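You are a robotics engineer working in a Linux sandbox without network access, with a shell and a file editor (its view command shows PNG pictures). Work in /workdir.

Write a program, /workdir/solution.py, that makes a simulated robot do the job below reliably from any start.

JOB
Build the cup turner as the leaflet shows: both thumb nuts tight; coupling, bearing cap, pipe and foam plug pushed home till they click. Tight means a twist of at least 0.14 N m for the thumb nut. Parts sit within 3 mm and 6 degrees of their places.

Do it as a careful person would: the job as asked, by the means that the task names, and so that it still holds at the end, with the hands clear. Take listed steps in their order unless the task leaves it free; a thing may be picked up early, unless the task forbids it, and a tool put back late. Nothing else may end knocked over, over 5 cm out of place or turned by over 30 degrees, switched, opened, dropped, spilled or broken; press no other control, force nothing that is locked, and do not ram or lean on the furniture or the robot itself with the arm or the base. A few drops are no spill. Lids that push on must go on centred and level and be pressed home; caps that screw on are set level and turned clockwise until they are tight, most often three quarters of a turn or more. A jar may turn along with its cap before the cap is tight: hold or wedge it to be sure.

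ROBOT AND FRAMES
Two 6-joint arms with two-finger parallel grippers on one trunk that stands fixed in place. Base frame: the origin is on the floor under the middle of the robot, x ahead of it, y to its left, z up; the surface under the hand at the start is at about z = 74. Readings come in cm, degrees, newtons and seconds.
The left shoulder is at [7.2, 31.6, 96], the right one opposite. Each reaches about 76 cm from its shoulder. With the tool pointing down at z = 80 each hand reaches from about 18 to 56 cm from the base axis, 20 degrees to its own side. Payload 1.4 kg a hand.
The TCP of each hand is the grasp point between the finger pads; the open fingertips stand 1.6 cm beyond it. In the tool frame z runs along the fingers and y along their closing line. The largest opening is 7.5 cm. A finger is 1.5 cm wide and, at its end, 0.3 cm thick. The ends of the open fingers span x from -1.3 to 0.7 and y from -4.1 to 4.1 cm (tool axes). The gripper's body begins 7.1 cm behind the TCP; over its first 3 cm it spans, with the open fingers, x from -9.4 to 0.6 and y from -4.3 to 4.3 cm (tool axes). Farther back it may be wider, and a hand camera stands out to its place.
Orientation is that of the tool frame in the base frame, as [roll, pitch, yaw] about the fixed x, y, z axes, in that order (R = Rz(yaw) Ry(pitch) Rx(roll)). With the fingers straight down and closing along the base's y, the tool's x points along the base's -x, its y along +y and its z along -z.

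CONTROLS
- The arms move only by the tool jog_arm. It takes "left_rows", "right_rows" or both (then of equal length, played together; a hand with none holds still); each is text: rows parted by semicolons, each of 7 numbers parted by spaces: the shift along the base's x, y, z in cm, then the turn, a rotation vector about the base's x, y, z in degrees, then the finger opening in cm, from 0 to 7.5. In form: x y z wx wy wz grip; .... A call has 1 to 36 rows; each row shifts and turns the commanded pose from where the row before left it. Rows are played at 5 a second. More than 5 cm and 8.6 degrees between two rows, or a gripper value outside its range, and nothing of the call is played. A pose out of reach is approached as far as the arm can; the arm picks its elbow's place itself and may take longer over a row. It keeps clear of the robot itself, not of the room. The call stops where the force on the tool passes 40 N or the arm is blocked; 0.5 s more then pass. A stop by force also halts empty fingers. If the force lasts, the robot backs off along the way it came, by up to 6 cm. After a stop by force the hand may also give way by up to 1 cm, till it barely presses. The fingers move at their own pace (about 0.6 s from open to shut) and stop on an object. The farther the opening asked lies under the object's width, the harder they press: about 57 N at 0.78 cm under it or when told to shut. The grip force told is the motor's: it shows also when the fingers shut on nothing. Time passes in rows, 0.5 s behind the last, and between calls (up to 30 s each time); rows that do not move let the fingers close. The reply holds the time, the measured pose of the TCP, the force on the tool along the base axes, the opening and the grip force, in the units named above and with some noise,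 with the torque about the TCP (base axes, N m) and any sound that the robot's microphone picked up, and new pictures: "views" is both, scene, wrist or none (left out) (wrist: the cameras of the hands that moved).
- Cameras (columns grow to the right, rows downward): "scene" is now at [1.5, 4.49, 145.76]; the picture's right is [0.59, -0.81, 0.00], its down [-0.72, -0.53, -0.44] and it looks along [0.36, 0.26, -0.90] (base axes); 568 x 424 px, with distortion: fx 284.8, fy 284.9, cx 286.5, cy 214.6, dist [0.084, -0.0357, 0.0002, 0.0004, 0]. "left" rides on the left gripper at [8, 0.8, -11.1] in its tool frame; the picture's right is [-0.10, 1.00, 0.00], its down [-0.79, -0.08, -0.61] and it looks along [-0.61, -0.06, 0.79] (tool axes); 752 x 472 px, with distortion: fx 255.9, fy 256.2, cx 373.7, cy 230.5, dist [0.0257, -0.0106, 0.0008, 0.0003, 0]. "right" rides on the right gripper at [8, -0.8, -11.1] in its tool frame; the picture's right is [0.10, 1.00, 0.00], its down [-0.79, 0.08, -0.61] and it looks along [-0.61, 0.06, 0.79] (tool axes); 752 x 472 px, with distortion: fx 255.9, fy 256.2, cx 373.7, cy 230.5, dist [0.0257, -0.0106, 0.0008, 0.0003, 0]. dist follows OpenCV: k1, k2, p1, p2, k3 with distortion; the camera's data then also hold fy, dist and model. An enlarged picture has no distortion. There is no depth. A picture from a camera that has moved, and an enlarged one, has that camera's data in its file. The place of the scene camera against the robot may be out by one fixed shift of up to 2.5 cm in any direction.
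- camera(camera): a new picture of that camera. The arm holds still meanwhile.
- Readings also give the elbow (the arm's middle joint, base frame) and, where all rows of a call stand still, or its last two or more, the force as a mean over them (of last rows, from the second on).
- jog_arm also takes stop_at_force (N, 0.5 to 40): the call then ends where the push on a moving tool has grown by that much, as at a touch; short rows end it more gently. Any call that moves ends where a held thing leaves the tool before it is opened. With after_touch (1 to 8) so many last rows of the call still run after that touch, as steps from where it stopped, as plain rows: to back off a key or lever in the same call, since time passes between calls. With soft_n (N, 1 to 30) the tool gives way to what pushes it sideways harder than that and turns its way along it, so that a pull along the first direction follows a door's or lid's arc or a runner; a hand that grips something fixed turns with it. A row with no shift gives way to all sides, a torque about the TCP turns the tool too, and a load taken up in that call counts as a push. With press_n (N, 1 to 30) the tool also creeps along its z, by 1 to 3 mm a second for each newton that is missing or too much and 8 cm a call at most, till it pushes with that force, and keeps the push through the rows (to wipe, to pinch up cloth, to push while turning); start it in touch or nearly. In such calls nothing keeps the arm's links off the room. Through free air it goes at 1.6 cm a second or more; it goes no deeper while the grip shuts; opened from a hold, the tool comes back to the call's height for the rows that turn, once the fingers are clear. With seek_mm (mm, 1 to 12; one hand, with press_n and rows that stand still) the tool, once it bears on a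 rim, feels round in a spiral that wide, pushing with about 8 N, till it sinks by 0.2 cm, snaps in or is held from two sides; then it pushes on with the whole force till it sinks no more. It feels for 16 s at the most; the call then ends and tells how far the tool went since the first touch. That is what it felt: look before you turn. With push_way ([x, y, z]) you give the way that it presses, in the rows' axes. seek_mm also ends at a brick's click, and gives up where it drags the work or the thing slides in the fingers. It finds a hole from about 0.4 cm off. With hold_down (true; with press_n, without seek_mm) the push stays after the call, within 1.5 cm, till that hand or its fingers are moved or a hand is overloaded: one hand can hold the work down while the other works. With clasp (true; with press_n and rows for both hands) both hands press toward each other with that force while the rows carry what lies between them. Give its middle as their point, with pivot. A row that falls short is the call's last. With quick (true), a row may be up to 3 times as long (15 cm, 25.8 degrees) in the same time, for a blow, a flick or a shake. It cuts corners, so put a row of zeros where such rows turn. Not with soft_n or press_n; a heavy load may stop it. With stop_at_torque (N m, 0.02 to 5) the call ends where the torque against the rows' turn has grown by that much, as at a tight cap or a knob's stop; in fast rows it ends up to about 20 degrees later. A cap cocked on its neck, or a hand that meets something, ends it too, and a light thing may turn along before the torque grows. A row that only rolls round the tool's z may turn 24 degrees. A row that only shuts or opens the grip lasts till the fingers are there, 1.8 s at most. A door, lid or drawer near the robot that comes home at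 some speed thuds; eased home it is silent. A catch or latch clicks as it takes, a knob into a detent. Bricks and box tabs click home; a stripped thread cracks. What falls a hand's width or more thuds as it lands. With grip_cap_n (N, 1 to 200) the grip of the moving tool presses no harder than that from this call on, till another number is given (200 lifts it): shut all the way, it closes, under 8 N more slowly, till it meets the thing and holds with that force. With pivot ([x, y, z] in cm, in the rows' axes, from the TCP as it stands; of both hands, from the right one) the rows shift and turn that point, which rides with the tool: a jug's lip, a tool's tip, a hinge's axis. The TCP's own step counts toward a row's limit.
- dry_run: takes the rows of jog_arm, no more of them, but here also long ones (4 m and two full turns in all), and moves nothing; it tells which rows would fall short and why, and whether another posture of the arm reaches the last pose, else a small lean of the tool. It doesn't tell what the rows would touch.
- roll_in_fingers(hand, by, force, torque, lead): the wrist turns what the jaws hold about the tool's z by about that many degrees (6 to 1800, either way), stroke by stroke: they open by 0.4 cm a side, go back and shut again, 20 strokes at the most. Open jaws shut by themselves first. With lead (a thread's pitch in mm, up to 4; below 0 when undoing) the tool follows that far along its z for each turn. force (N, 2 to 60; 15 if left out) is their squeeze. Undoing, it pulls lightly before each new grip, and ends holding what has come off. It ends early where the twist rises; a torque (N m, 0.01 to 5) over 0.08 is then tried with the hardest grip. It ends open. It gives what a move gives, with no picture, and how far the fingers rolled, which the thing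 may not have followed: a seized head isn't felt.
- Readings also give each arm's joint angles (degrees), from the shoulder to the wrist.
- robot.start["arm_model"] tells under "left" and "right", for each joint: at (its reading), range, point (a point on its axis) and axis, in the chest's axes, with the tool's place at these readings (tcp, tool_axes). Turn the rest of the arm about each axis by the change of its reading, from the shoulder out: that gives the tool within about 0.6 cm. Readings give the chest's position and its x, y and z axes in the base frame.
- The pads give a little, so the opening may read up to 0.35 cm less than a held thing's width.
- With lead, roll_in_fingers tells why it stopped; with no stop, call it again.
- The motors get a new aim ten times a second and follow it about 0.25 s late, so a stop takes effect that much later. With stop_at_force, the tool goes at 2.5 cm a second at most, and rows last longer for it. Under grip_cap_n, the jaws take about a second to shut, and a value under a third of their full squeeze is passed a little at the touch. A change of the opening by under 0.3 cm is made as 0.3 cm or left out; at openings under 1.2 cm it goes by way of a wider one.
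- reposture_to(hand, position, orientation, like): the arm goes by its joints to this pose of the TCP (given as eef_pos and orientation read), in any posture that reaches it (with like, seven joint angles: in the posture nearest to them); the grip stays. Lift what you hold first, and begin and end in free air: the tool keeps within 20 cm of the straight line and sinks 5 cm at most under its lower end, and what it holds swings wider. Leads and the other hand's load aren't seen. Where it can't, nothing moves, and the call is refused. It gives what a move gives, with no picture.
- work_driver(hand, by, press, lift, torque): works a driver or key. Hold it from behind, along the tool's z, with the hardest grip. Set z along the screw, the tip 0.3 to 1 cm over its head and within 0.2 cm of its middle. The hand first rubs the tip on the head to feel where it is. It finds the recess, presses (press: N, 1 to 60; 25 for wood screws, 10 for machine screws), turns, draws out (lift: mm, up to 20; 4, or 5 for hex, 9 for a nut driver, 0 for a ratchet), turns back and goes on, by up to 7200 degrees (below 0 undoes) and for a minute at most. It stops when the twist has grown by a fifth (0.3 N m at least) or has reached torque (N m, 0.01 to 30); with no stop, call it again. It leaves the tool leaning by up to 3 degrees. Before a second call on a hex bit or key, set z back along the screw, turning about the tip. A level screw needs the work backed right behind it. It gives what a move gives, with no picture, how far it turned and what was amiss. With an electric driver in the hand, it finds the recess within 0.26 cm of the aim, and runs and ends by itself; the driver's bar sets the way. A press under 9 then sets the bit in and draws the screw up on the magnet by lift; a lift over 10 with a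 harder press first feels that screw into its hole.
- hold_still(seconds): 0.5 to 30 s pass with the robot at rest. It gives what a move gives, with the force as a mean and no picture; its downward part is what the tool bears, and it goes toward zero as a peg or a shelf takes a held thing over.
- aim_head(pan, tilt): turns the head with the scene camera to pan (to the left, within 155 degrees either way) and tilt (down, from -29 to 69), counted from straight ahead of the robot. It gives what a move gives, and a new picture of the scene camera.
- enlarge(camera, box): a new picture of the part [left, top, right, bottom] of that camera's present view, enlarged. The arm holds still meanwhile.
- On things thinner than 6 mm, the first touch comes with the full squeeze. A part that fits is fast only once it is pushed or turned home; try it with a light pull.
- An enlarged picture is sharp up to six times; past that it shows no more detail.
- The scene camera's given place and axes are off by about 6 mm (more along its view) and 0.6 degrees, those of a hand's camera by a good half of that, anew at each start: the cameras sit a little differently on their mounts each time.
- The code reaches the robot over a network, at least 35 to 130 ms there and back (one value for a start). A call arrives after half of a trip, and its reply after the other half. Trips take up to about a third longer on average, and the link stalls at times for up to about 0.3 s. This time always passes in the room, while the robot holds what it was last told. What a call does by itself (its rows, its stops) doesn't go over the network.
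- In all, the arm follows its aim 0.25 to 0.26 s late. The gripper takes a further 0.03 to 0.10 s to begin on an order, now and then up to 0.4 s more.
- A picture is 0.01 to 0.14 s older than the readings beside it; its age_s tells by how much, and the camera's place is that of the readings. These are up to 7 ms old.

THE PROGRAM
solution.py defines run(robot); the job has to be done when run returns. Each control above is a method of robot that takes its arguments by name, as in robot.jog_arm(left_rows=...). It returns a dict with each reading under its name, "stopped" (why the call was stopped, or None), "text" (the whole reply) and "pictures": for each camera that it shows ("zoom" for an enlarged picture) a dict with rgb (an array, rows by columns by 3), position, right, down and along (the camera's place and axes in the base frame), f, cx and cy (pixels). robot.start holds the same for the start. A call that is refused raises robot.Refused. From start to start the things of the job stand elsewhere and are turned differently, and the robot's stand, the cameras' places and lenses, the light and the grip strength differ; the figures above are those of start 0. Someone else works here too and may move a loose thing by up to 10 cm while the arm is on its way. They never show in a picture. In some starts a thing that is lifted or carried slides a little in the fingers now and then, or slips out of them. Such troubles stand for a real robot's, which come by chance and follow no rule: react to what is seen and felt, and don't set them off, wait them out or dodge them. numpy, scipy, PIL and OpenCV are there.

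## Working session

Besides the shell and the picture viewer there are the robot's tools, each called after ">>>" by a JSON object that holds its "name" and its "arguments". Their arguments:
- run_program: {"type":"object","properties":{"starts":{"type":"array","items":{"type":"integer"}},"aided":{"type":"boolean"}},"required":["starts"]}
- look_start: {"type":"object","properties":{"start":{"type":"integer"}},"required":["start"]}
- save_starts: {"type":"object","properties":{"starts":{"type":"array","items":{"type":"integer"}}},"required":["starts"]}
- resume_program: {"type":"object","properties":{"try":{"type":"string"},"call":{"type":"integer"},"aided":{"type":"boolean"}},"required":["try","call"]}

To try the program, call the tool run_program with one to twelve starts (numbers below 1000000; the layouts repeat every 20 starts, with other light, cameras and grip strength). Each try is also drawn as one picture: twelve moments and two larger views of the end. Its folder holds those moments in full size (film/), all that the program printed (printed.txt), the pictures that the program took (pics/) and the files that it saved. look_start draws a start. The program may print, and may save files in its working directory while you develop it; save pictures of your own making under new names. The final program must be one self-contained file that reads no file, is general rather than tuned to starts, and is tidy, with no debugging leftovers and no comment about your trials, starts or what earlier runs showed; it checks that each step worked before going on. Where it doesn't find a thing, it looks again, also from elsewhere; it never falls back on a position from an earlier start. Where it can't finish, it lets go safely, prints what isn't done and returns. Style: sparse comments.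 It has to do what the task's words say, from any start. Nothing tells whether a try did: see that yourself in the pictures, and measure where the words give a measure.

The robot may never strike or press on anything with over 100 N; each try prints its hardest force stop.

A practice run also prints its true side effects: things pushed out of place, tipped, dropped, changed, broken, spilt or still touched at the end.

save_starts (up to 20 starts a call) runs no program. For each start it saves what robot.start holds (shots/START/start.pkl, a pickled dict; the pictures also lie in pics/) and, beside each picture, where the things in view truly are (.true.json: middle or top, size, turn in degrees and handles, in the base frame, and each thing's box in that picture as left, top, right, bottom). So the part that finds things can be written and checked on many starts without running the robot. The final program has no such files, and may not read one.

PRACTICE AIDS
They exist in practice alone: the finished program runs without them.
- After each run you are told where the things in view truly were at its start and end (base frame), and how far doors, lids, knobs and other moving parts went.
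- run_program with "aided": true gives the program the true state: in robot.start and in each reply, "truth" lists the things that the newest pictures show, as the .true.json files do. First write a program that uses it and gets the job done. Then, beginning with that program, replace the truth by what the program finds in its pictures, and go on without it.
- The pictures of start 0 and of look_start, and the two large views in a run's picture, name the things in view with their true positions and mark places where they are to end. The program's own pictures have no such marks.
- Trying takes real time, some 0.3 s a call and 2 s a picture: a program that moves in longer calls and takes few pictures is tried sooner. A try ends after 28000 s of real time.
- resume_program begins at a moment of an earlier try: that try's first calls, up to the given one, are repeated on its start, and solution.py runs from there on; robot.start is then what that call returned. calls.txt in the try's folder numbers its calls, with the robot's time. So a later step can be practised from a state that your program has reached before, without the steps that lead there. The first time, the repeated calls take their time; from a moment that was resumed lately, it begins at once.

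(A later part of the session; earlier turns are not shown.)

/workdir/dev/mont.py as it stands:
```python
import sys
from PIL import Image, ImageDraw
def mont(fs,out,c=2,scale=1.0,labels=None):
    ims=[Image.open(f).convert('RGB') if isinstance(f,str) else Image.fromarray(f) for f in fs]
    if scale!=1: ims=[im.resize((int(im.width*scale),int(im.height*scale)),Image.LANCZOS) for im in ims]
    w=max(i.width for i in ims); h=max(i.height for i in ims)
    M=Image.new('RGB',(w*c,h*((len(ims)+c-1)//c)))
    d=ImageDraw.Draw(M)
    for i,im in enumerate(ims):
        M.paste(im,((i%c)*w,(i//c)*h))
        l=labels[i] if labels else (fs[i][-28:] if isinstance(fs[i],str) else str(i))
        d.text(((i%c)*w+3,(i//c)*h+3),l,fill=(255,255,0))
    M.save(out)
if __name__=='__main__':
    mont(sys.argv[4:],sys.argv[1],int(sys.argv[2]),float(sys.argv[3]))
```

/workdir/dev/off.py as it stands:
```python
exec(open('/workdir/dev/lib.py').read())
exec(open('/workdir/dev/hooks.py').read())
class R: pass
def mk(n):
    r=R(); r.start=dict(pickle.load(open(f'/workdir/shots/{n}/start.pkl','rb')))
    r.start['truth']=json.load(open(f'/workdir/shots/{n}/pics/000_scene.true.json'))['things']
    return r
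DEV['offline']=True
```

```bash
cd /workdir; cat src/hh_find.py
```

```text
# ---------------------------------------------------------------- finding things

# Range of hue, and the saturation from which it counts
HUES = {'wood': (28, 90, 0.22), 'brown': (26, 64, 0.3), 'gold': (26, 100, 0.22), 'red': (-12, 29, 0.45),
        'pink': (-58, -14, 0.14), 'green': (115, 165, 0.35), 'blue': (-178, -120, 0.4)}
# Where the holders of the two parts boards keep a part
KITS = [{'pipe upright': (-1, 6, 1.8), 'motor upright': (-8, 6, 1.8), 'motor': (6.33, 6, 5)},
        {'pipe': (0, 9.5, 2.87), 'foam plug': (-6.7, 1.5, 4.7), 'coupling': (1.5, 1.5, 3.15), 'bush': (8.5, 1.5, 3.6)}]
HOLDERS = {name: kit for kit in KITS for name in kit}
PLAN = np.stack(np.meshgrid(np.arange(8, 80, 0.25), np.arange(-56, 96, 0.25), indexing='ij'), -1)
Find = namedtuple('Find', 'merit likeness support T state')


def paint(pic, colour):
    """How much each pixel looks like that colour; what is grey can only be told by its sharp edges."""
    light = pic.light - pic.node.cast
    a, b, value = light[..., 0] - light[..., 1], light[..., 1] - light[..., 2], light.mean(2)
    saturation = np.hypot(a, b)
    if colour in HUES:
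        low, high, least = HUES[colour]
        off = np.abs(wrap(np.arctan2(b, a) / RAD - (low + high) / 2)) - (high - low) / 2
        return np.clip(0.5 - off / 10, 0, 1) * np.clip(2 * saturation / least - 1.3, 0, 1)
    if colour == 'print':
        bright = cv2.dilate(value, np.ones((9, 9), np.uint8))
        ink = np.minimum((bright - value) / 0.25, 1) * (bright > np.percentile(value, 65))
        return np.minimum(2 * cv2.blur(ink, (9, 9)), 1)
    if colour == 'dark':
        return np.clip(np.percentile(value, 75) - value, 0, 0.9) / 0.7
    plain = cv2.erode(np.clip(2.5 - saturation / 0.14, 0, 1), np.ones((3, 3), np.uint8))
    return np.clip(np.abs(value - cv2.GaussianBlur(value, (0, 0), 1.5)) / 0.04 - 0.3, 0, 1) * plain


def outline(pic, item):
    corners = apply(inv(pic.node.T) @ item.node.T @ item.offset, item.mesh.corners)
    corners = corners[corners[:, 2] > 0.5]
    return cv2.convexHull(np.clip(pic.pixels(corners), -9999, 9999).round().astype(np.int32)) if len(corners) else None


def contrast_scores(colour, free, pixels, reach):
    """Mean of the colour map within an outline, less that just around it, for every shift of up to reach."""
    pixels = np.clip(pixels, -200, 950)
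    rim = int(np.ptp(pixels, axis=0).max() / 14) + 2
    low = np.floor(pixels.min(0)).astype(int) - rim - 1
    size = np.ceil(pixels.max(0)).astype(int) + rim + 2 - low
    inner = np.zeros(size[::-1], np.float32)
    cv2.fillConvexPoly(inner, cv2.convexHull(np.round(pixels - low).astype(np.int32)), 1)
    outer = cv2.dilate(inner, np.ones((2 * rim + 1,) * 2, np.uint8)) - inner
    colour, free = (cv2.warpAffine(m, np.c_[np.eye(2), reach - low], tuple((size + 2 * reach).tolist()))
                    for m in (colour, free))
    inside, around = (cv2.matchTemplate(colour * free, m, cv2.TM_CCORR)
                      / np.maximum(cv2.matchTemplate(free, m, cv2.TM_CCORR), 0.4 * m.sum()) for m in (inner, outer))
    return inside - around


class Finder(Mover):
    def top_of(self, support):
        return support.T[2, 3] + (0 if support is self.table else support.shape.top)

    def under(self, thing, point, margin):
        """What a thing at that point may lie on."""
        depths = {s: (s.shape.mesh.corners.max(0) - np.abs(apply(inv(s.T), point)))[:2].min()
                  for s in self.supports() if thing.name in SEATS}
        found = [support for support, depth in depths.items() if depth > -margin]
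        return found + ([self.table] if max(depths.values(), default=-9) < margin else [])

    def free_pixels(self, thing, pic):
        """The pixels that nothing else accounts for."""
        free = np.ones(pic.rgb.shape[:2], np.float32)
        for item in self.items():
            hull = outline(pic, item)
            if item.node is not thing and hull is not None:
                if thing.name not in SEATS or item.node not in self.supports():
                    cv2.fillConvexPoly(free, hull, 0)
                    cv2.polylines(free, [hull], True, 0, 3)
                elif thing.shape.colour == 'grey':
                    for x, y in Track(pic, item, [], 2).pixels.round().astype(int).tolist():
                        cv2.circle(free, (x, y), 4, 0, -1)
        return free

    def anchors(self, thing, pic, near=None):
        """Points where the thing may be, the likeliest first."""
        size, level = thing.shape.blob, self.table.T[2, 3] + thing.shape.level
        step = max(1, int(size / 2))
        plan = PLAN[::step, ::step]
        local = apply(inv(pic.node.T), np.dstack([plan, np.full(plan.shape[:2], level)]))
        pixels = pic.pixels(local).astype(np.float32)
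        pixels[norm(local[..., :2], axis=2) > 1.8 * local[..., 2]] = -9
        free, colour, base = self.free_pixels(thing, pic), paint(pic, thing.shape.colour), self.things['base']
        if base.known and thing is not base and thing.shape.colour in ('wood', 'brown', 'gold'):
            colour *= cv2.fillConvexPoly(np.ones_like(colour), outline(pic, base.item), 0.3)
        free, colour = (cv2.remap(m, pixels, None, cv2.INTER_LINEAR) for m in (free, colour * free))
        sigma = 4 * size / step
        narrow, wide = (cv2.GaussianBlur(colour, (0, 0), s) / np.maximum(cv2.GaussianBlur(free, (0, 0), s), 0.6)
                        for s in (0.5 * sigma, 1.5 * sigma))
        blob = (narrow - wide) * (3 if thing.shape.colour == 'grey' else 1)
        tops = (blob >= cv2.dilate(blob, np.ones((2 * int(sigma) + 1,) * 2, np.uint8))) & (blob > 0.08)
        tops &= self.in_bounds(thing, plan)
        if near is not None:
            blob *= 0.3 + 0.7 * np.exp(-(norm(plan - near[:2], axis=2) / 16) ** 2)
        return [np.r_[plan[tops][k], level] for k in np.argsort(-blob[tops])[:4] if blob[tops][k] > 0.3 * blob[tops].max()]

    def in_bounds(self, thing, points):
        low, high = self.span() if thing.name in SEATS else (-50, 85)
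        front = self.front() - 6 if thing.name in SEATS else 12
        return (points[..., 1] > low) & (points[..., 1] < high) & (points[..., 0] > front) & (points[..., 0] < 78)

    def guesses(self, thing, pic, point, lies):
        """Poses near a point at which the thing's edges and colour show, the best few."""
        shape = thing.shape
        scale = pic.f[0] / apply(inv(pic.node.T), point)[2]
        shrink = max(1.0, shape.mesh.radius * scale / 26)
        maps, reach = pic.edge_maps(shrink), int((0.7 * shape.blob + 0.5) * scale / shrink) + 2
        colour, free = (cv2.resize(m, maps[0].shape[::-1], interpolation=cv2.INTER_AREA)
                        for m in (paint(pic, shape.colour), self.free_pixels(thing, pic)))
        maps, floors = [m * (0.3 + 0.7 * free) for m in maps], [s.item for s in self.supports() if shape.sunk]
        pixel, found, kept = pic.project(point), [], []
        for support in self.under(thing, pic.on_level(pixel, self.table.T[2, 3] + 2.5), 2.5):
            top = self.top_of(support)
            for lie in lies:
                mark = apply(lie, shape.painted.mean(0))
                T = shifted(lie, pic.on_level(pixel, top + mark[2]) - mark)
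                track = Track(pic, Item(shape.mesh, Node(local=T)), floors, 4 * shrink)
                if track.count < 8:
                    continue
                scores = shift_scores(maps, (track.pixels + 0.5) / shrink - 0.5, track.layers(), reach)
                if shape.colour != 'grey':
                    corners = (pic.project(apply(T, shape.painted)) + 0.5) / shrink - 0.5
                    scores += 0.3 * contrast_scores(colour, free, corners, reach)
                score, shift = peak(scores)
                T = shifted(lie, pic.on_level(pixel + shift * shrink, top + mark[2]) - mark)
                if support in self.under(thing, T[:3, 3], 0.8):
                    found.append((score, support, T))
        found.sort(key=lambda f: -f[0])
        for score, support, T in found:
            if len(kept) < 7 and score > 0.6 * found[0][0] and not any(
                    s is support and norm((U - T)[:3, 3]) < 0.4 * shape.blob and shape.apart(T, U) < 25 for s, U in kept):
                kept.append((support, T))
        return kept

    def trials(self, thing, pic, guesses, teller=None):
        """Fits the thing to the picture from each guess, and lists the outcomes by merit; the belief stays as it is."""
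        shape, belief, loose = thing.shape, self.belief, 0.3 + 0.05 * thing.shape.mesh.radius
        colour, free = paint(pic, shape.colour), self.free_pixels(thing, pic)
        before, was, finds = belief.state(), (thing.parent, thing.known), []
        for support, T in guesses:
            aslant = shape.slant(T) > 7
            sigma = (loose, loose, 0.5, 12, 12, 8) if aslant else (loose, loose, 0.08, 1, 1, 5)
            self.deposit(thing, support, T, sigma, teller or pic.node)
            reach = np.clip(0.12 * shape.mesh.radius * pic.f[0] / norm((T - pic.node.T)[:3, 3]), 5, 14)
            odds, count = agreement(belief.fit(pic, [thing.item], self.items(), reach))
            if aslant:
                sight = thing.T[:3, 3] - pic.node.T[:3, 3]
                T = shifted(thing.T, sight * (self.top_of(support) - thing.corners()[:, 2].min()) / sight[2])
                belief.restore(before)
                self.deposit(thing, support, T, (loose, loose, 0.15, 7, 7, 7), pic.node)
                odds, count = agreement(belief.fit(pic, [thing.item], self.items(), reach))
            whole = Track(pic, thing.item, [s.item for s in self.supports() if shape.sunk], clip=False).count
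            if count > max(14, 0.4 * whole):
                contrast = contrast_scores(colour, free, pic.project(apply(thing.T, shape.painted)), 0)[0, 0]
                odds -= 0.07 * aslant
                likeness = odds + (0.3 if shape.colour in ('grey', 'print') else 0.5 * contrast)
                finds.append(Find((odds - 0.3) * count, likeness, support, thing.T, belief.state()))
            belief.restore(before)
        thing.parent, thing.known = was
        return sorted(finds, key=lambda f: -f.merit)

    def adopt(self, thing, find):
        thing.parent, thing.known = find.support, True
        self.belief.restore(find.state)

    def zoom(self, camera, thing, point):
        return self.picture(camera, point + (1.1 * thing.shape.mesh.radius + 1) * CUBE * (1, 1, 0.3))

    def recognise(self, thing, camera, point):
        """Takes the thing to be where the camera shows it near the point, if it does."""
        shape, pic = thing.shape, self.zoom(camera, thing, point)
        enough = 0.72 if thing.name in SEATS and shape.colour != 'grey' else 0.85
        finds = self.trials(thing, pic, self.guesses(thing, pic, point, shape.lies))
        if thing.name in SEATS and 0 < enough - max((f.likeness for f in finds), default=0) < 0.15:
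            finds = self.trials(thing, pic, self.guesses(thing, pic, point, shape.leans))
        say('   ', thing.name, point[:2], [(f.merit, f.likeness) for f in finds[:3]])
        best = next((f for f in finds if f.likeness > enough), None)
        if best:
            self.adopt(thing, best)
            thing.doubtful = thing.name in SEATS or shape.colour == 'dark' and best.likeness < 1.1
        return best

    def find_in_holder(self, thing, camera, wide):
        kit, boards = HOLDERS[thing.name], self.boards()
        frames = [(board, board.kit[1]) for board in boards if board.kit and board.kit[0] is kit]
        frames = frames or [(board, flip) for board in boards if not board.kit for flip in HALF_TURN]
        for board, flip in frames:
            T, middle = board.T @ flip @ pose(kit[thing.name]), thing.shape.mesh.middle
            if thing.known or not self.in_view(camera, apply(T, middle), thing.shape.mesh.radius, 0.8):
                continue
            if board.kit or any(f.likeness > 0.6 for f in self.trials(thing, wide, [(board, T)], board)):
                turned = T @ pose(middle) @ HALF_TURN[1] @ pose(-middle)
                finds = self.trials(thing, self.zoom(camera, thing, T[:3, 3]), [(board, T), (board, turned)], board)
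                say('   ', thing.name, 'holder', T[:2, 3], [(f.merit, f.likeness) for f in finds[:3]])
                best = max(finds, key=lambda f: f.likeness + 0.08 * f.T[:3, 0] @ T[:3, 0], default=None)
                if best and best.likeness > (0.76 if board.kit else 0.85):
                    self.adopt(thing, best)
                    board.kit, board.doubtful = (kit, flip), False

    def scan(self, camera, things, near=None, anywhere=True, spurned=()):
        """Seeks the things in the camera's present view."""
        wide = self.picture(camera)
        self.register(wide)
        for thing in things:
            if thing.name in HOLDERS and not thing.known:
                self.find_in_holder(thing, camera, wide)
            if not thing.known and (anywhere or thing.name not in HOLDERS):
                for point in self.anchors(thing, wide, near):
                    fresh = all(shape is not thing.shape or norm((point - p)[:2]) > 2 for shape, p in spurned)
                    if fresh and self.recognise(thing, camera, point):
                        break

    def look_at(self, target, distance, slope, axis=Z, sights=()):
        """Brings a hand camera to see a thing or point, along the axis if it can, and not along the earlier sights."""
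        point = target.middle() if isinstance(target, Thing) else target
        turns = (about(2, np.arange(-180, 180, 20))[:, None] @ about(1, 180 - np.arange(-15, 46, 15))).reshape(-1, 4, 4)
        options = []
        for arm, far, off in itertools.product(self.arms, (1, 1.25, 1.6), (22, 33, 43)):
            ray = far * distance * (rot(-off * Y) @ Z)
            poses = shifted(turns, point - turns[:, :3, :3] @ (arm.camera.local[:3, 3] + ray))
            sight, ease, q = unit(turns[:, :3, :3] @ ray), arm.ease(poses), arm.readings_for(poses)
            cost = ((angle(sight, -Z) - slope) / 12) ** 2 + 6 * far + 12 / np.maximum(ease, 1)
            cost += norm(q - arm.q, axis=1) / 150 - 4 * np.abs(unit(sight * (1, 1, 0)) @ axis)
            for earlier in sights:
                cost += 6 * np.maximum(1 - angle(sight, earlier) / 60, 0)
            options += [(cost[k], arm, q[k], sight[k]) for k in np.flatnonzero(ease > 4) if not arm.held]
        rooms = {arm: self.room(arm, (self.other(arm),)) for arm in self.arms}
        screens = [thing.item for thing in self.known() if thing is not target] + [self.plate]
        for _, arm, q, sight in sorted(options, key=lambda option: option[0]):
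            eye = arm.forward(arm.true(q)) @ arm.camera.local
            covered = hidden(eye, screens, apply(inv(eye), point + 0.8 * (CUBE + Z))).mean() > 0.3
            if not covered and self.clearance(arm, rooms[arm], q, arm.hand_balls(WIDEST)) > 2.3:
                self.park(self.other(arm))
                self.travel(arm, q, WIDEST)
                return arm.side, sight
        raise Trouble('no camera can get a view')

    def rivals(self, thing, pic, point, earlier):
        """The ways in which the thing may lie, each with its merit over all pictures so far."""
        shape, rivals = thing.shape, []
        for merit, find in earlier:
            lie = pose((0, 0, find.T[2, 3] - self.top_of(find.support)), find.T[:3, :3])
            rivals += [(merit + f.merit, f) for f in self.trials(thing, pic, self.guesses(thing, pic, point, [lie]))[:1]]
        if not earlier:
            lies = [shape.lies, shape.leans] if thing.name in SEATS else [shape.lies]
            for find in self.trials(thing, pic, [g for ways in lies for g in self.guesses(thing, pic, point, ways)]):
                if find.likeness > 0.65 and all(shape.apart(find.T, f.T) > 12 for _, f in rivals):
                    rivals.append((find.merit, find))
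        return sorted(rivals, key=lambda rival: -rival[0])[:4]

    def inspect(self, thing):
        """Settles from close by how a loose thing lies; forgets it if it is not there."""
        shape, point = thing.shape, apply(thing.T, thing.shape.painted.mean(0))
        axis = thing.T[:3, 0 if thing.name in HOLDERS else 2] * (1, 1, 0)
        sights, rivals, best = [], [], None
        thing.doubtful = False
        while len(sights) < 2:
            thing.known = True
            camera, sight = self.look_at(thing, 21 + shape.mesh.radius, 45, axis, sights)
            sights.append(sight)
            thing.known = False
            wide = self.picture(camera)
            self.register(wide)
            near = [p for p in self.anchors(thing, wide, point) if norm(np.cross(p - point, sight)) < 2.5]
            aim = near[0] if near and shape.colour != 'grey' else point
            pic = self.zoom(camera, thing, aim)
            spy('inspect', self, thing, pic, aim)
            rivals = self.rivals(thing, pic, aim, rivals)
            say('    inspect', thing.name, sight, [(m, f.likeness, nm(f.support), int(angle(f.T[:3, 2], Z)), int(shape.slant(f.T))) for m, f in rivals])
            if rivals:
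                merit, best = rivals[0]
                others = [m for m, f in rivals[1:] if thing.name != 'bearing cap' or shape.apart(f.T, best.T) < 160]
                if best.likeness > 0.9 and max(others, default=0) < 0.7 * merit:
                    break
        if rivals and best.likeness > 0.76:
            self.adopt(thing, best)
            if thing.name == 'bearing cap':
                self.read_holes(thing)

    def read_holes(self, cap):
        """Tells the cap's underside from its top by the widened mouths of its holes."""
        sights, odds = [], []
        while len(odds) < 60 and len(sights) < 3:
            normal = cap.T[:3, 2]
            camera, sight = self.look_at(cap, 21, 62 if abs(normal[2]) < 0.7 else 25, normal * (1, 1, 0), sights)
            sights.append(sight)
            self.register(self.picture(camera))
            flip = turn(180 * Y * (sight @ normal < 0))
            for y in (-3, 3) * bool(abs(sight @ normal) > 0.5):
                pic = self.picture(camera, apply(cap.T, (0, y, 0)) + 1.2 * CUBE, 0)
                self.register(pic)
                spy('holes', self, cap, pic, sight)
                track = Track(pic, Item(cap.shape.mesh, cap, flip), self.items(), 4)
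                if track.count:
                    track.scan(3)
                    found = track.match(1.1)[1][(np.abs(track.local[:, :2]) < (0.5, 3.6)).all(1)]
                    odds += list((found - 0.25) * np.sign(sight @ normal))
                    say('    holes', sight @ normal, len(found), np.mean(found) if len(found) else 0)
        if sum(odds) < 0:
            cap.local = cap.local @ turn(180 * Y)

    def outlooks(self, near):
        """Brings one camera after another to a new view of the work, and names it."""
        sights = {}
        for _ in range(3):
            low, high = self.span()
            middle = np.array([38, (low + high - 3) / 2, 76])
            spots = [board.T[:3, 3] for board in self.boards()] if len(self.boards()) > 1 else []
            spots += [middle + (dx, dy, 0) for dx in (-8, 10) for dy in (30, -30, 0)]
            for k, spot in enumerate([near] * (near is not None) + [None] + spots):
                if spot is None:
                    for arm in self.arms:
                        self.park(arm)
                    self.aim_head(middle)
                    yield 'scene'
                    continue
                try:
                    camera, sight = self.look_at(spot, 36, 22 + 12 * len(sights.setdefault(k, [])), sights=sights[k])
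                except Trouble:
                    continue
                sights[k].append(sight)
                yield camera

    def confirm(self, thing):
        """Whether a thing that was found from afar is really there."""
        if thing.known and thing.doubtful:
            try:
                self.inspect(thing)
            except Trouble:
                thing.known = True
        return thing.known

    def search(self, things, near=None, views=15):
        """Looks from one place after another till the things are found."""
        spurned = []
        for count, camera in enumerate(itertools.islice(self.outlooks(near), views)):
            say('outlook', count, camera, [nm(t) for t in things if not t.known])
            self.scan(camera, things, near, near is not None or count > 3, spurned)
            for thing in things:
                if thing.known and not self.confirm(thing) and count % 5 < 4:
                    spurned.append((thing.shape, thing.T[:3, 3]))
            if all(thing.known for thing in things):
                break

    def survey(self):
        """Finds the base, the boards and what stands on them, and takes note of the small parts that lie about."""
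        things = list(self.things.values())
        self.scan('scene', things[:1])
        self.search([thing for thing in things if thing.name in HOLDERS or thing.name not in SEATS])
        for camera in itertools.islice(self.outlooks(None), 3):
            self.scan(camera, things)
            if all(thing.known for thing in things):
                break
```

```bash
cd /workdir; python dev/mont.py /tmp/m.png 2 1.0 runs/041_start11/v083.jpg runs/041_start11/v084.jpg runs/041_start11/v086.jpg runs/041_start11/v087.jpg; grep -n '^ *47[0-3] ' runs/041_start11/calls.txt | cut -c1-300
```

```text
470:470 1029.6 s camera
471:471 1036.7 s jog_arm
472:472 1041.4 s jog_arm
473:473 1041.4 s camera
```

View /tmp/m.png

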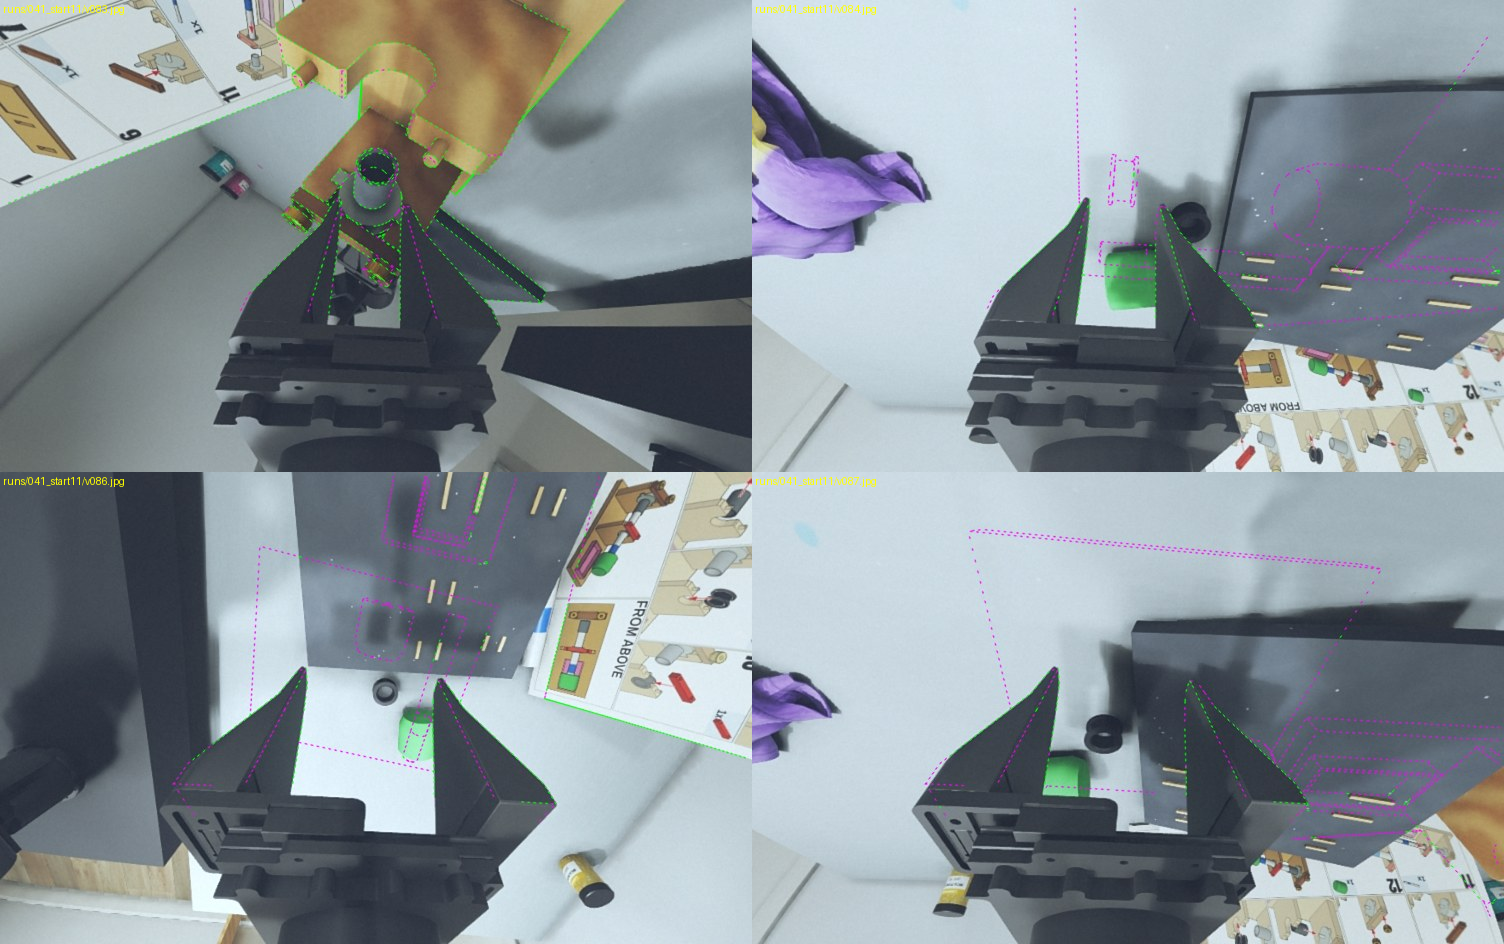

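```bash
cd /workdir; python dev/mont.py /tmp/m.png 2 1.0 runs/041_start11/v077.jpg runs/041_start11/v078.jpg runs/041_start11/v079.jpg runs/041_start11/v082.jpg; cat dev/replay.py; cat dev/hooks.py; cat dev/t8.py; cat dev/build.py
```

```text
# offline replay of a run's calls: R = Replay(run, first_call)
exec(open('/workdir/dev/off.py').read())
class Replay:
    def __init__(self, run, skip=0, start=None):
        d = glob.glob(f'/workdir/runs/{run}*')[0]
        self.log = pickle.load(open(d + '/log.pkl', 'rb'))
        fs = [f for f in sorted(glob.glob(d + '/pics/*.json'), key=lambda f: int(f.split('/')[-1].split('_')[0])) if 'true' not in f]
        idx = [i for i, (n, k, r) in enumerate(self.log) if n in ('camera', 'enlarge', 'aim_head')]
        self.files = dict(zip(idx, fs[-len(idx):])); self.i = skip
        self.start = start or [r for n, k, r in self.log[:skip] if 't' in r][-1]
    def __getattr__(self, name):
        def f(**k):
            n, kk, r = self.log[self.i]
            if n != name: raise SystemExit(f'diverged at {self.i}: {n} vs {name}')
            r = dict(r)
            if self.i in self.files:
                fn = self.files[self.i]; d = json.load(open(fn)); d['rgb'] = np.array(Image.open(fn[:-5] + '.png').convert('RGB'))
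                r['pictures'] = {fn.split('_')[-1][:-5]: d}
            self.i += 1
            return r
        return f
Replay.Refused = KeyError
def replayed(run, cls=None):
    d = glob.glob(f'/workdir/runs/{run}*')[0]
    r = Replay(run, 0, pickle.load(open(d + '/start.pkl', 'rb')))
    DEV.update(save=False, calls=0, n=0, start=r.start)
    return (cls or Builder)(r)
def checkpoint(*a): pass
class Halt(Exception): pass
def until(s, n, f):
    """Runs f till picture n is to be registered; returns that picture."""
    reg = Scene.register
    def hook(self, pic):
        if DEV['n'] + 1 == n: raise Halt(pic)
        return reg(self, pic)
    Scene.register = hook
    try: f()
    except Halt as h: return h.args[0]
    finally: Scene.register = reg
def draw(s, pic):
    others = s.items()
    tr = [t for t in (Track(pic, i, others) for i in others if isinstance(i.node, (Thing, Arm)) and i.mesh is not getattr(i.node, 'body', 0)) if t.count]
    for t in tr: t.scan(3)
    return overlay(pic, tr)
# ---- development hooks
import pickle, time, os, traceback
from PIL import Image
np.set_printoptions(precision=2, suppress=True, linewidth=170)
DEV = dict(n=0, calls=0, t=0.0, save=True, log=[], t0=time.time(), views=[], shots=0)

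def fmt(v):
    if isinstance(v, (float, np.floating)): return f'{v:.2f}'
    if isinstance(v, (tuple, list)): return '(' + ' '.join(map(fmt, v)) + ')'
    return str(v)
def say(*a):
    line = f"[{DEV['calls']} {DEV['t']:.0f}s] " + ' '.join(map(fmt, a))
    if a[0] == 'TROUBLE': DEV.setdefault('troubles', []).append(f"{DEV['calls']}:{a[1]}")
    if DEV.get('offline'): return print(line)
    with open('log.txt', 'a') as f: f.write(line + '\n')

def overlay(pic, tracks):
    im = pic.rgb.copy()
    for t in tracks:
        w = t.match(1.1)[1] if hasattr(t, 'offsets') else np.ones(len(t.pixels))
        for p, n, a in zip(t.pixels, t.normal, w):
            d = np.array([-n[1], n[0]])
            cv2.line(im, tuple(((p - d) * 16).astype(int).tolist()), tuple(((p + d) * 16).astype(int).tolist()),
                     (0, 255, 0) if a > 0.35 else (255, 0, 255), 1, cv2.LINE_AA, 4)
    return im

SHORT = {'motor upright': 'MU', 'pipe upright': 'PU', 'first board': 'B1', 'second board': 'B2', 'drip tray': 'tray', 'clamp bar': 'bar', 'first nut': 'n1', 'second nut': 'n2', 'bearing cap': 'cap', 'foam plug': 'foam', 'coupling': 'coup', 'left': 'L', 'right': 'R'}
def nm(n):
    k = getattr(n, 'name', getattr(n, 'side', 'table'))
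    return SHORT.get(k, k)

_register = Scene.register
def register(self, pic, *a, **k):
    t = time.time()
    before = {n: inv(pic.node.T) @ n.T for n in self.known()}
    scores = _register(self, pic, *a, **k)
    DEV['n'] += 1
    cam = [k for k, v in self.cameras.items() if v is pic.node][0]
    txt = ' '.join(f"{nm(n)}:{s[0]:.2f}/{s[1]}" + (f"({norm((inv(pic.node.T) @ n.T - before[n])[:3, 3]):.2f})" if n in before else '') for n, s in scores.items())
    say(f"  pic{DEV['n']} {cam} x{pic.f[0] / self.lenses[cam].f[0]:.1f} {time.time() - t:.1f}s", txt)
    DEV['views'].append(dict(n=DEV['n'], shot=getattr(pic, 'shot', None), cam=cam, T=pic.node.T, things={t.name: t.T for t in self.known()}, offsets={t.name: t.item.offset for t in self.known()}, q=[a.true(a.q) for a in self.arms], opening=[a.opening for a in self.arms], scores={nm(n): v for n, v in scores.items()}))
    if DEV['save']:
        others = self.items()
        tr = [t for t in (Track(pic, i, others) for i in others if i.node in scores and i.mesh is not getattr(i.node, 'body', 0)) if t.count]
        for t in tr: t.scan(3)
        Image.fromarray(overlay(pic, tr)).save(f"v{DEV['n']:03d}.jpg", quality=88)
    return scores
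Scene.register = register

_pinit = Picture.__init__
def pinit(self, *a):
    _pinit(self, *a); self.shot = DEV['shots']
Picture.__init__ = pinit

_call = Scene.call
def call(self, name, **k):
    if len(DEV.get('troubles', [])) > globals().get('MAXT', 3) or DEV['t'] > globals().get('MAXS', 2500): raise RuntimeError('dev stop')
    r = _call(self, name, **k)
    DEV['calls'] += 1
    DEV['shots'] += name in ('camera', 'enlarge', 'aim_head')
    DEV['t'] = r.get('t', DEV['t'])
    DEV['last'] = r if 't' in r else DEV.get('last')
    DEV['log'].append((name, k, {a: b for a, b in r.items() if a not in ('pictures', 'truth')}))
    extra = [l for l in r.get('text', '').split('\n') if l and not l.startswith(('left_', 'right_', 't:', 'chest', 'head pan', 'truth', 'left joints', 'right joints'))]
    if name not in ('camera', 'enlarge', 'aim_head') and ([l for l in extra if not l.startswith('stops so far')]): say('   ', name, ' | '.join(l for l in extra if not l.startswith('stops so far'))[:400])
    return r
Scene.call = call

def from_truth(s):
    tr = {}
    for t in s.robot.start['truth']: tr.setdefault(t['name'], []).append(t)
    def put(name, T, sg=(0.2, 0.2, 0.03, 0.2, 0.2, 1.5)): s.put(s.things[name], s.table, T, np.array(sg))
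    def at(n, z=None, k=0):
        t = tr[n][k]
        return pose((*t['centre'][:2], t['centre'][2] if z is None else z), rot(t['yaw'] * Z))
    put('base', at('turner base', 74))
    M, P = at('motor parts board', 74), at('pipe parts board', 74)
    put('first board', M); put('second board', P)
    for n, B, p in (('motor upright', M, (-8, 6, 1.8)), ('pipe upright', M, (-1, 6, 1.8)), ('motor', M, (6.33, 6, 5.0)),
                    ('coupling', P, (1.5, 1.5, 3.15)), ('bush', P, (8.5, 1.5, 3.6)), ('foam plug', P, (-6.7, 1.5, 4.7)), ('pipe', P, (0, 9.5, 2.87))):
        put(n, B @ pose(p), (0.25, 0.25, 0.04, 1, 1, 1.5))
    for n, m, k in (('drip tray', 'drip tray', 0), ('clamp bar', 'clamp bar', 0), ('first nut', 'thumb nut', 0), ('second nut', 'thumb nut', 1)):
        if m in tr and len(tr[m]) > k: put(n, at(m, k=k), (0.2, 0.2, 0.05, 0.5, 0.5, 1.5))

def tool(p, yaw=0, lean=0, side=0):
    return pose(p, rot(yaw * Z) @ rot(side * X) @ rot((180 - lean) * Y))

def key(s, n):
    if n is None: return None
    if isinstance(n, Thing): return n.name
    for k, v in (('left', s.left), ('right', s.right), ('table', s.table), ('head', s.head), ('trunk', s.head.parent.parent), ('lcam', s.left.camera), ('rcam', s.right.camera)):
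        if v is n: return k
def unkey(s, k):
    return s.things.get(k) or {None: None, 'left': s.left, 'right': s.right, 'table': s.table, 'head': s.head, 'trunk': s.head.parent.parent, 'lcam': s.left.camera, 'rcam': s.right.camera}[k]
def simple(o): return {k: v for k, v in vars(o).items() if isinstance(v, (bool, int, float, str, np.ndarray, np.floating)) or v is None}
def checkpoint(s, label):
    D = dict(start=DEV['start'], P=s.belief.P, mount=s.head.parent.local, calls=DEV['calls'], n=DEV['n'], scene=simple(s),
             nodes=[(key(s, n), key(s, n.parent) if isinstance(n, Thing) else None, simple(n)) for n in s.belief.nodes],
             held=[key(s, a.held) for a in s.arms], done=getattr(s, 'done', []), kits={k: (KITS.index(t.kit[0]), t.kit[1]) for k, t in s.things.items() if t.kit}, offsets={k: t.item.offset for k, t in s.things.items()})
    if not os.path.exists('start.pkl'): pickle.dump(dict(D['start']), open('start.pkl', 'wb'))
    del D['start']
    pickle.dump(D, open(f'ck_{DEV["calls"]}.pkl', 'wb')); say('CHECKPOINT', label)
def begin(robot, cls):
    if 'RESUME' not in globals():
        DEV['start'] = robot.start
        return cls(robot)
    return restore(robot, cls, *RESUME)
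def restore(robot, cls, run, call):
    D = pickle.load(open(f'/workdir/runs/{run}/ck_{call}.pkl', 'rb')); D['start'] = pickle.load(open(f'/workdir/runs/{run}/start.pkl', 'rb'))
    class R: start = D['start']; Refused = KeyError
    s = cls(R); s.robot = robot; DEV.update(start=D['start'], calls=D['calls'], n=D['n'])
    s.belief.P, s.head.parent.local, s.belief.nodes = D['P'], D['mount'], []
    vars(s).update(D['scene'])
    for k, p, v in D['nodes']:
        n = unkey(s, k); vars(n).update(v); s.belief.nodes.append(n)
        if p: n.parent = unkey(s, p)
    for k, o in D.get('offsets', {}).items(): s.things[k].item = Item(s.things[k].shape.mesh, s.things[k], o)
    s.done = list(D.get('done', []))
    for k, (i, flip) in D.get('kits', {}).items(): s.things[k].kit = KITS[i], flip
    for a, k in zip(s.arms, D['held']):
        a.held = unkey(s, k); q = a.q
        if robot is not None: a.read(robot.start); say('resumed', a.q - q)
    if robot is None: s.robot = R
    else: robot.start.update({k: v for k, v in D['start'].items() if k.endswith('eef_pos')})
    return s

def run(robot):
    try:
        main(robot)
    except Exception:
        say(traceback.format_exc()[-1200:]); print(traceback.format_exc()[-300:])
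    finally:
        pickle.dump(DEV['log'], open('log.pkl', 'wb')); pickle.dump((DEV['views'], DEV['shots']), open('views.pkl', 'wb'))
        print('done', f"{time.time() - DEV['t0']:.0f}s real, cpu {time.process_time():.0f}")

def truth(s, *names, cam='scene'):
    if cam: s.picture(cam)
    r = s.call('hold_still', seconds=0.5)
    return [(x['name'].split()[-1], x['centre'], x.get('yaw'), x.get('tilt')) for x in r.get('truth', []) if any(n in x['name'] for n in names)]

def spy(kind, s, thing, pic, aim):
    if DEV.get('offline'): return
    DEV['spied'] = DEV.get('spied', 0) + 1
    checkpoint(s, kind)
    pickle.dump(dict(ck=DEV['calls'], thing=thing.name, aim=aim, cam=[k for k, v in s.cameras.items() if v is pic.node][0], rgb=cv2.imencode('.png', pic.rgb)[1], f=pic.f, centre=pic.centre, dist=pic.dist), open(f"spy{DEV['spied']:02d}.pkl", 'wb'))

TN = {'base': 'turner base', 'motor': 'geared motor', 'first nut': 'thumb nut', 'second nut': 'thumb nut', 'coupling': 'shaft coupling', 'bush': 'bearing bush', 'pipe': 'banded pipe', 'foam plug': 'green foam plug', 'first board': 'board', 'second board': 'board'}
def report(s, tr, th):
    if not th.known: return f'{nm(th)}:MISSING'
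    if th.name == 'leaflet': return ''
    c = apply(th.T, th.shape.mesh.middle); ts = [t for t in tr if t['name'].endswith(TN.get(th.name, th.name))]
    if not ts: return f'{nm(th)}:notruth'
    t = min(ts, key=lambda t: norm(c[:2] - t['centre'][:2])); ref = s.things['base']; tb = [x for x in tr if x['name'] == 'turner base'][0]
    d = norm(c[:2] - t['centre'][:2] - (ref.T[:2, 3] - tb['centre'][:2]) * (th is not ref)); dz = c[2] - t['centre'][2]
    bad = d > 1.2 + (th is ref) or abs(dz) > 0.8; ex = ''
    if th.name in ('base', 'drip tray', 'clamp bar', 'first board', 'second board'): bad |= abs(wrap(heading(th.T[:3, 0]) - t['yaw'], 360 if th is ref else 180)) > 5
    if th.name in ('motor', 'coupling', 'foam plug', 'pipe'): bad |= abs(wrap(heading(th.T[:3, 0]) + 90)) > 30
    if 'nut' in th.name or th.name in ('bearing cap', 'drip tray', 'clamp bar'): bad |= abs(angle(th.T[:3, 2], Z) - t['tilt']) > 10; ex = f"t{angle(th.T[:3, 2], Z):.0f}/{t['tilt']}"
    if 'upright' in th.name: bad |= angle(th.T[:3, 2], Z) > 5
    return f'{nm(th)}:BAD d{d:.1f} z{dz:.1f} y{heading(th.T[:3, 0]):.0f} {ex}' if bad else ''
def main(robot):
    s = begin(robot, Builder)
    try:
        if not s.done and 'RESUME' not in globals(): s.prepare()
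        elif not s.done and globals().get('PREP'):
            s.survey = lambda: None; s.prepare()
        s.build()
    except Trouble as t:
        say('GAVE UP', t); print('GAVE UP', t)
    finally:
        print(f"t={DEV['t']:.0f}", 'done:', len(s.done), 'troubles:', DEV.get('troubles'))
    s.retire()
import sys,glob
src=''.join(open(f).read() for f in sorted(glob.glob('/workdir/src/*.py')))
for f in sys.argv[1:]:
    if '=' in f: src+='\n'+f+'\n'
    else: src+='\n\n'+open('/workdir/dev/'+f+'.py').read()
compile(src,'solution.py','exec')
open('/workdir/solution.py','w').write(src)
print(len(src.splitlines()),'lines')
```

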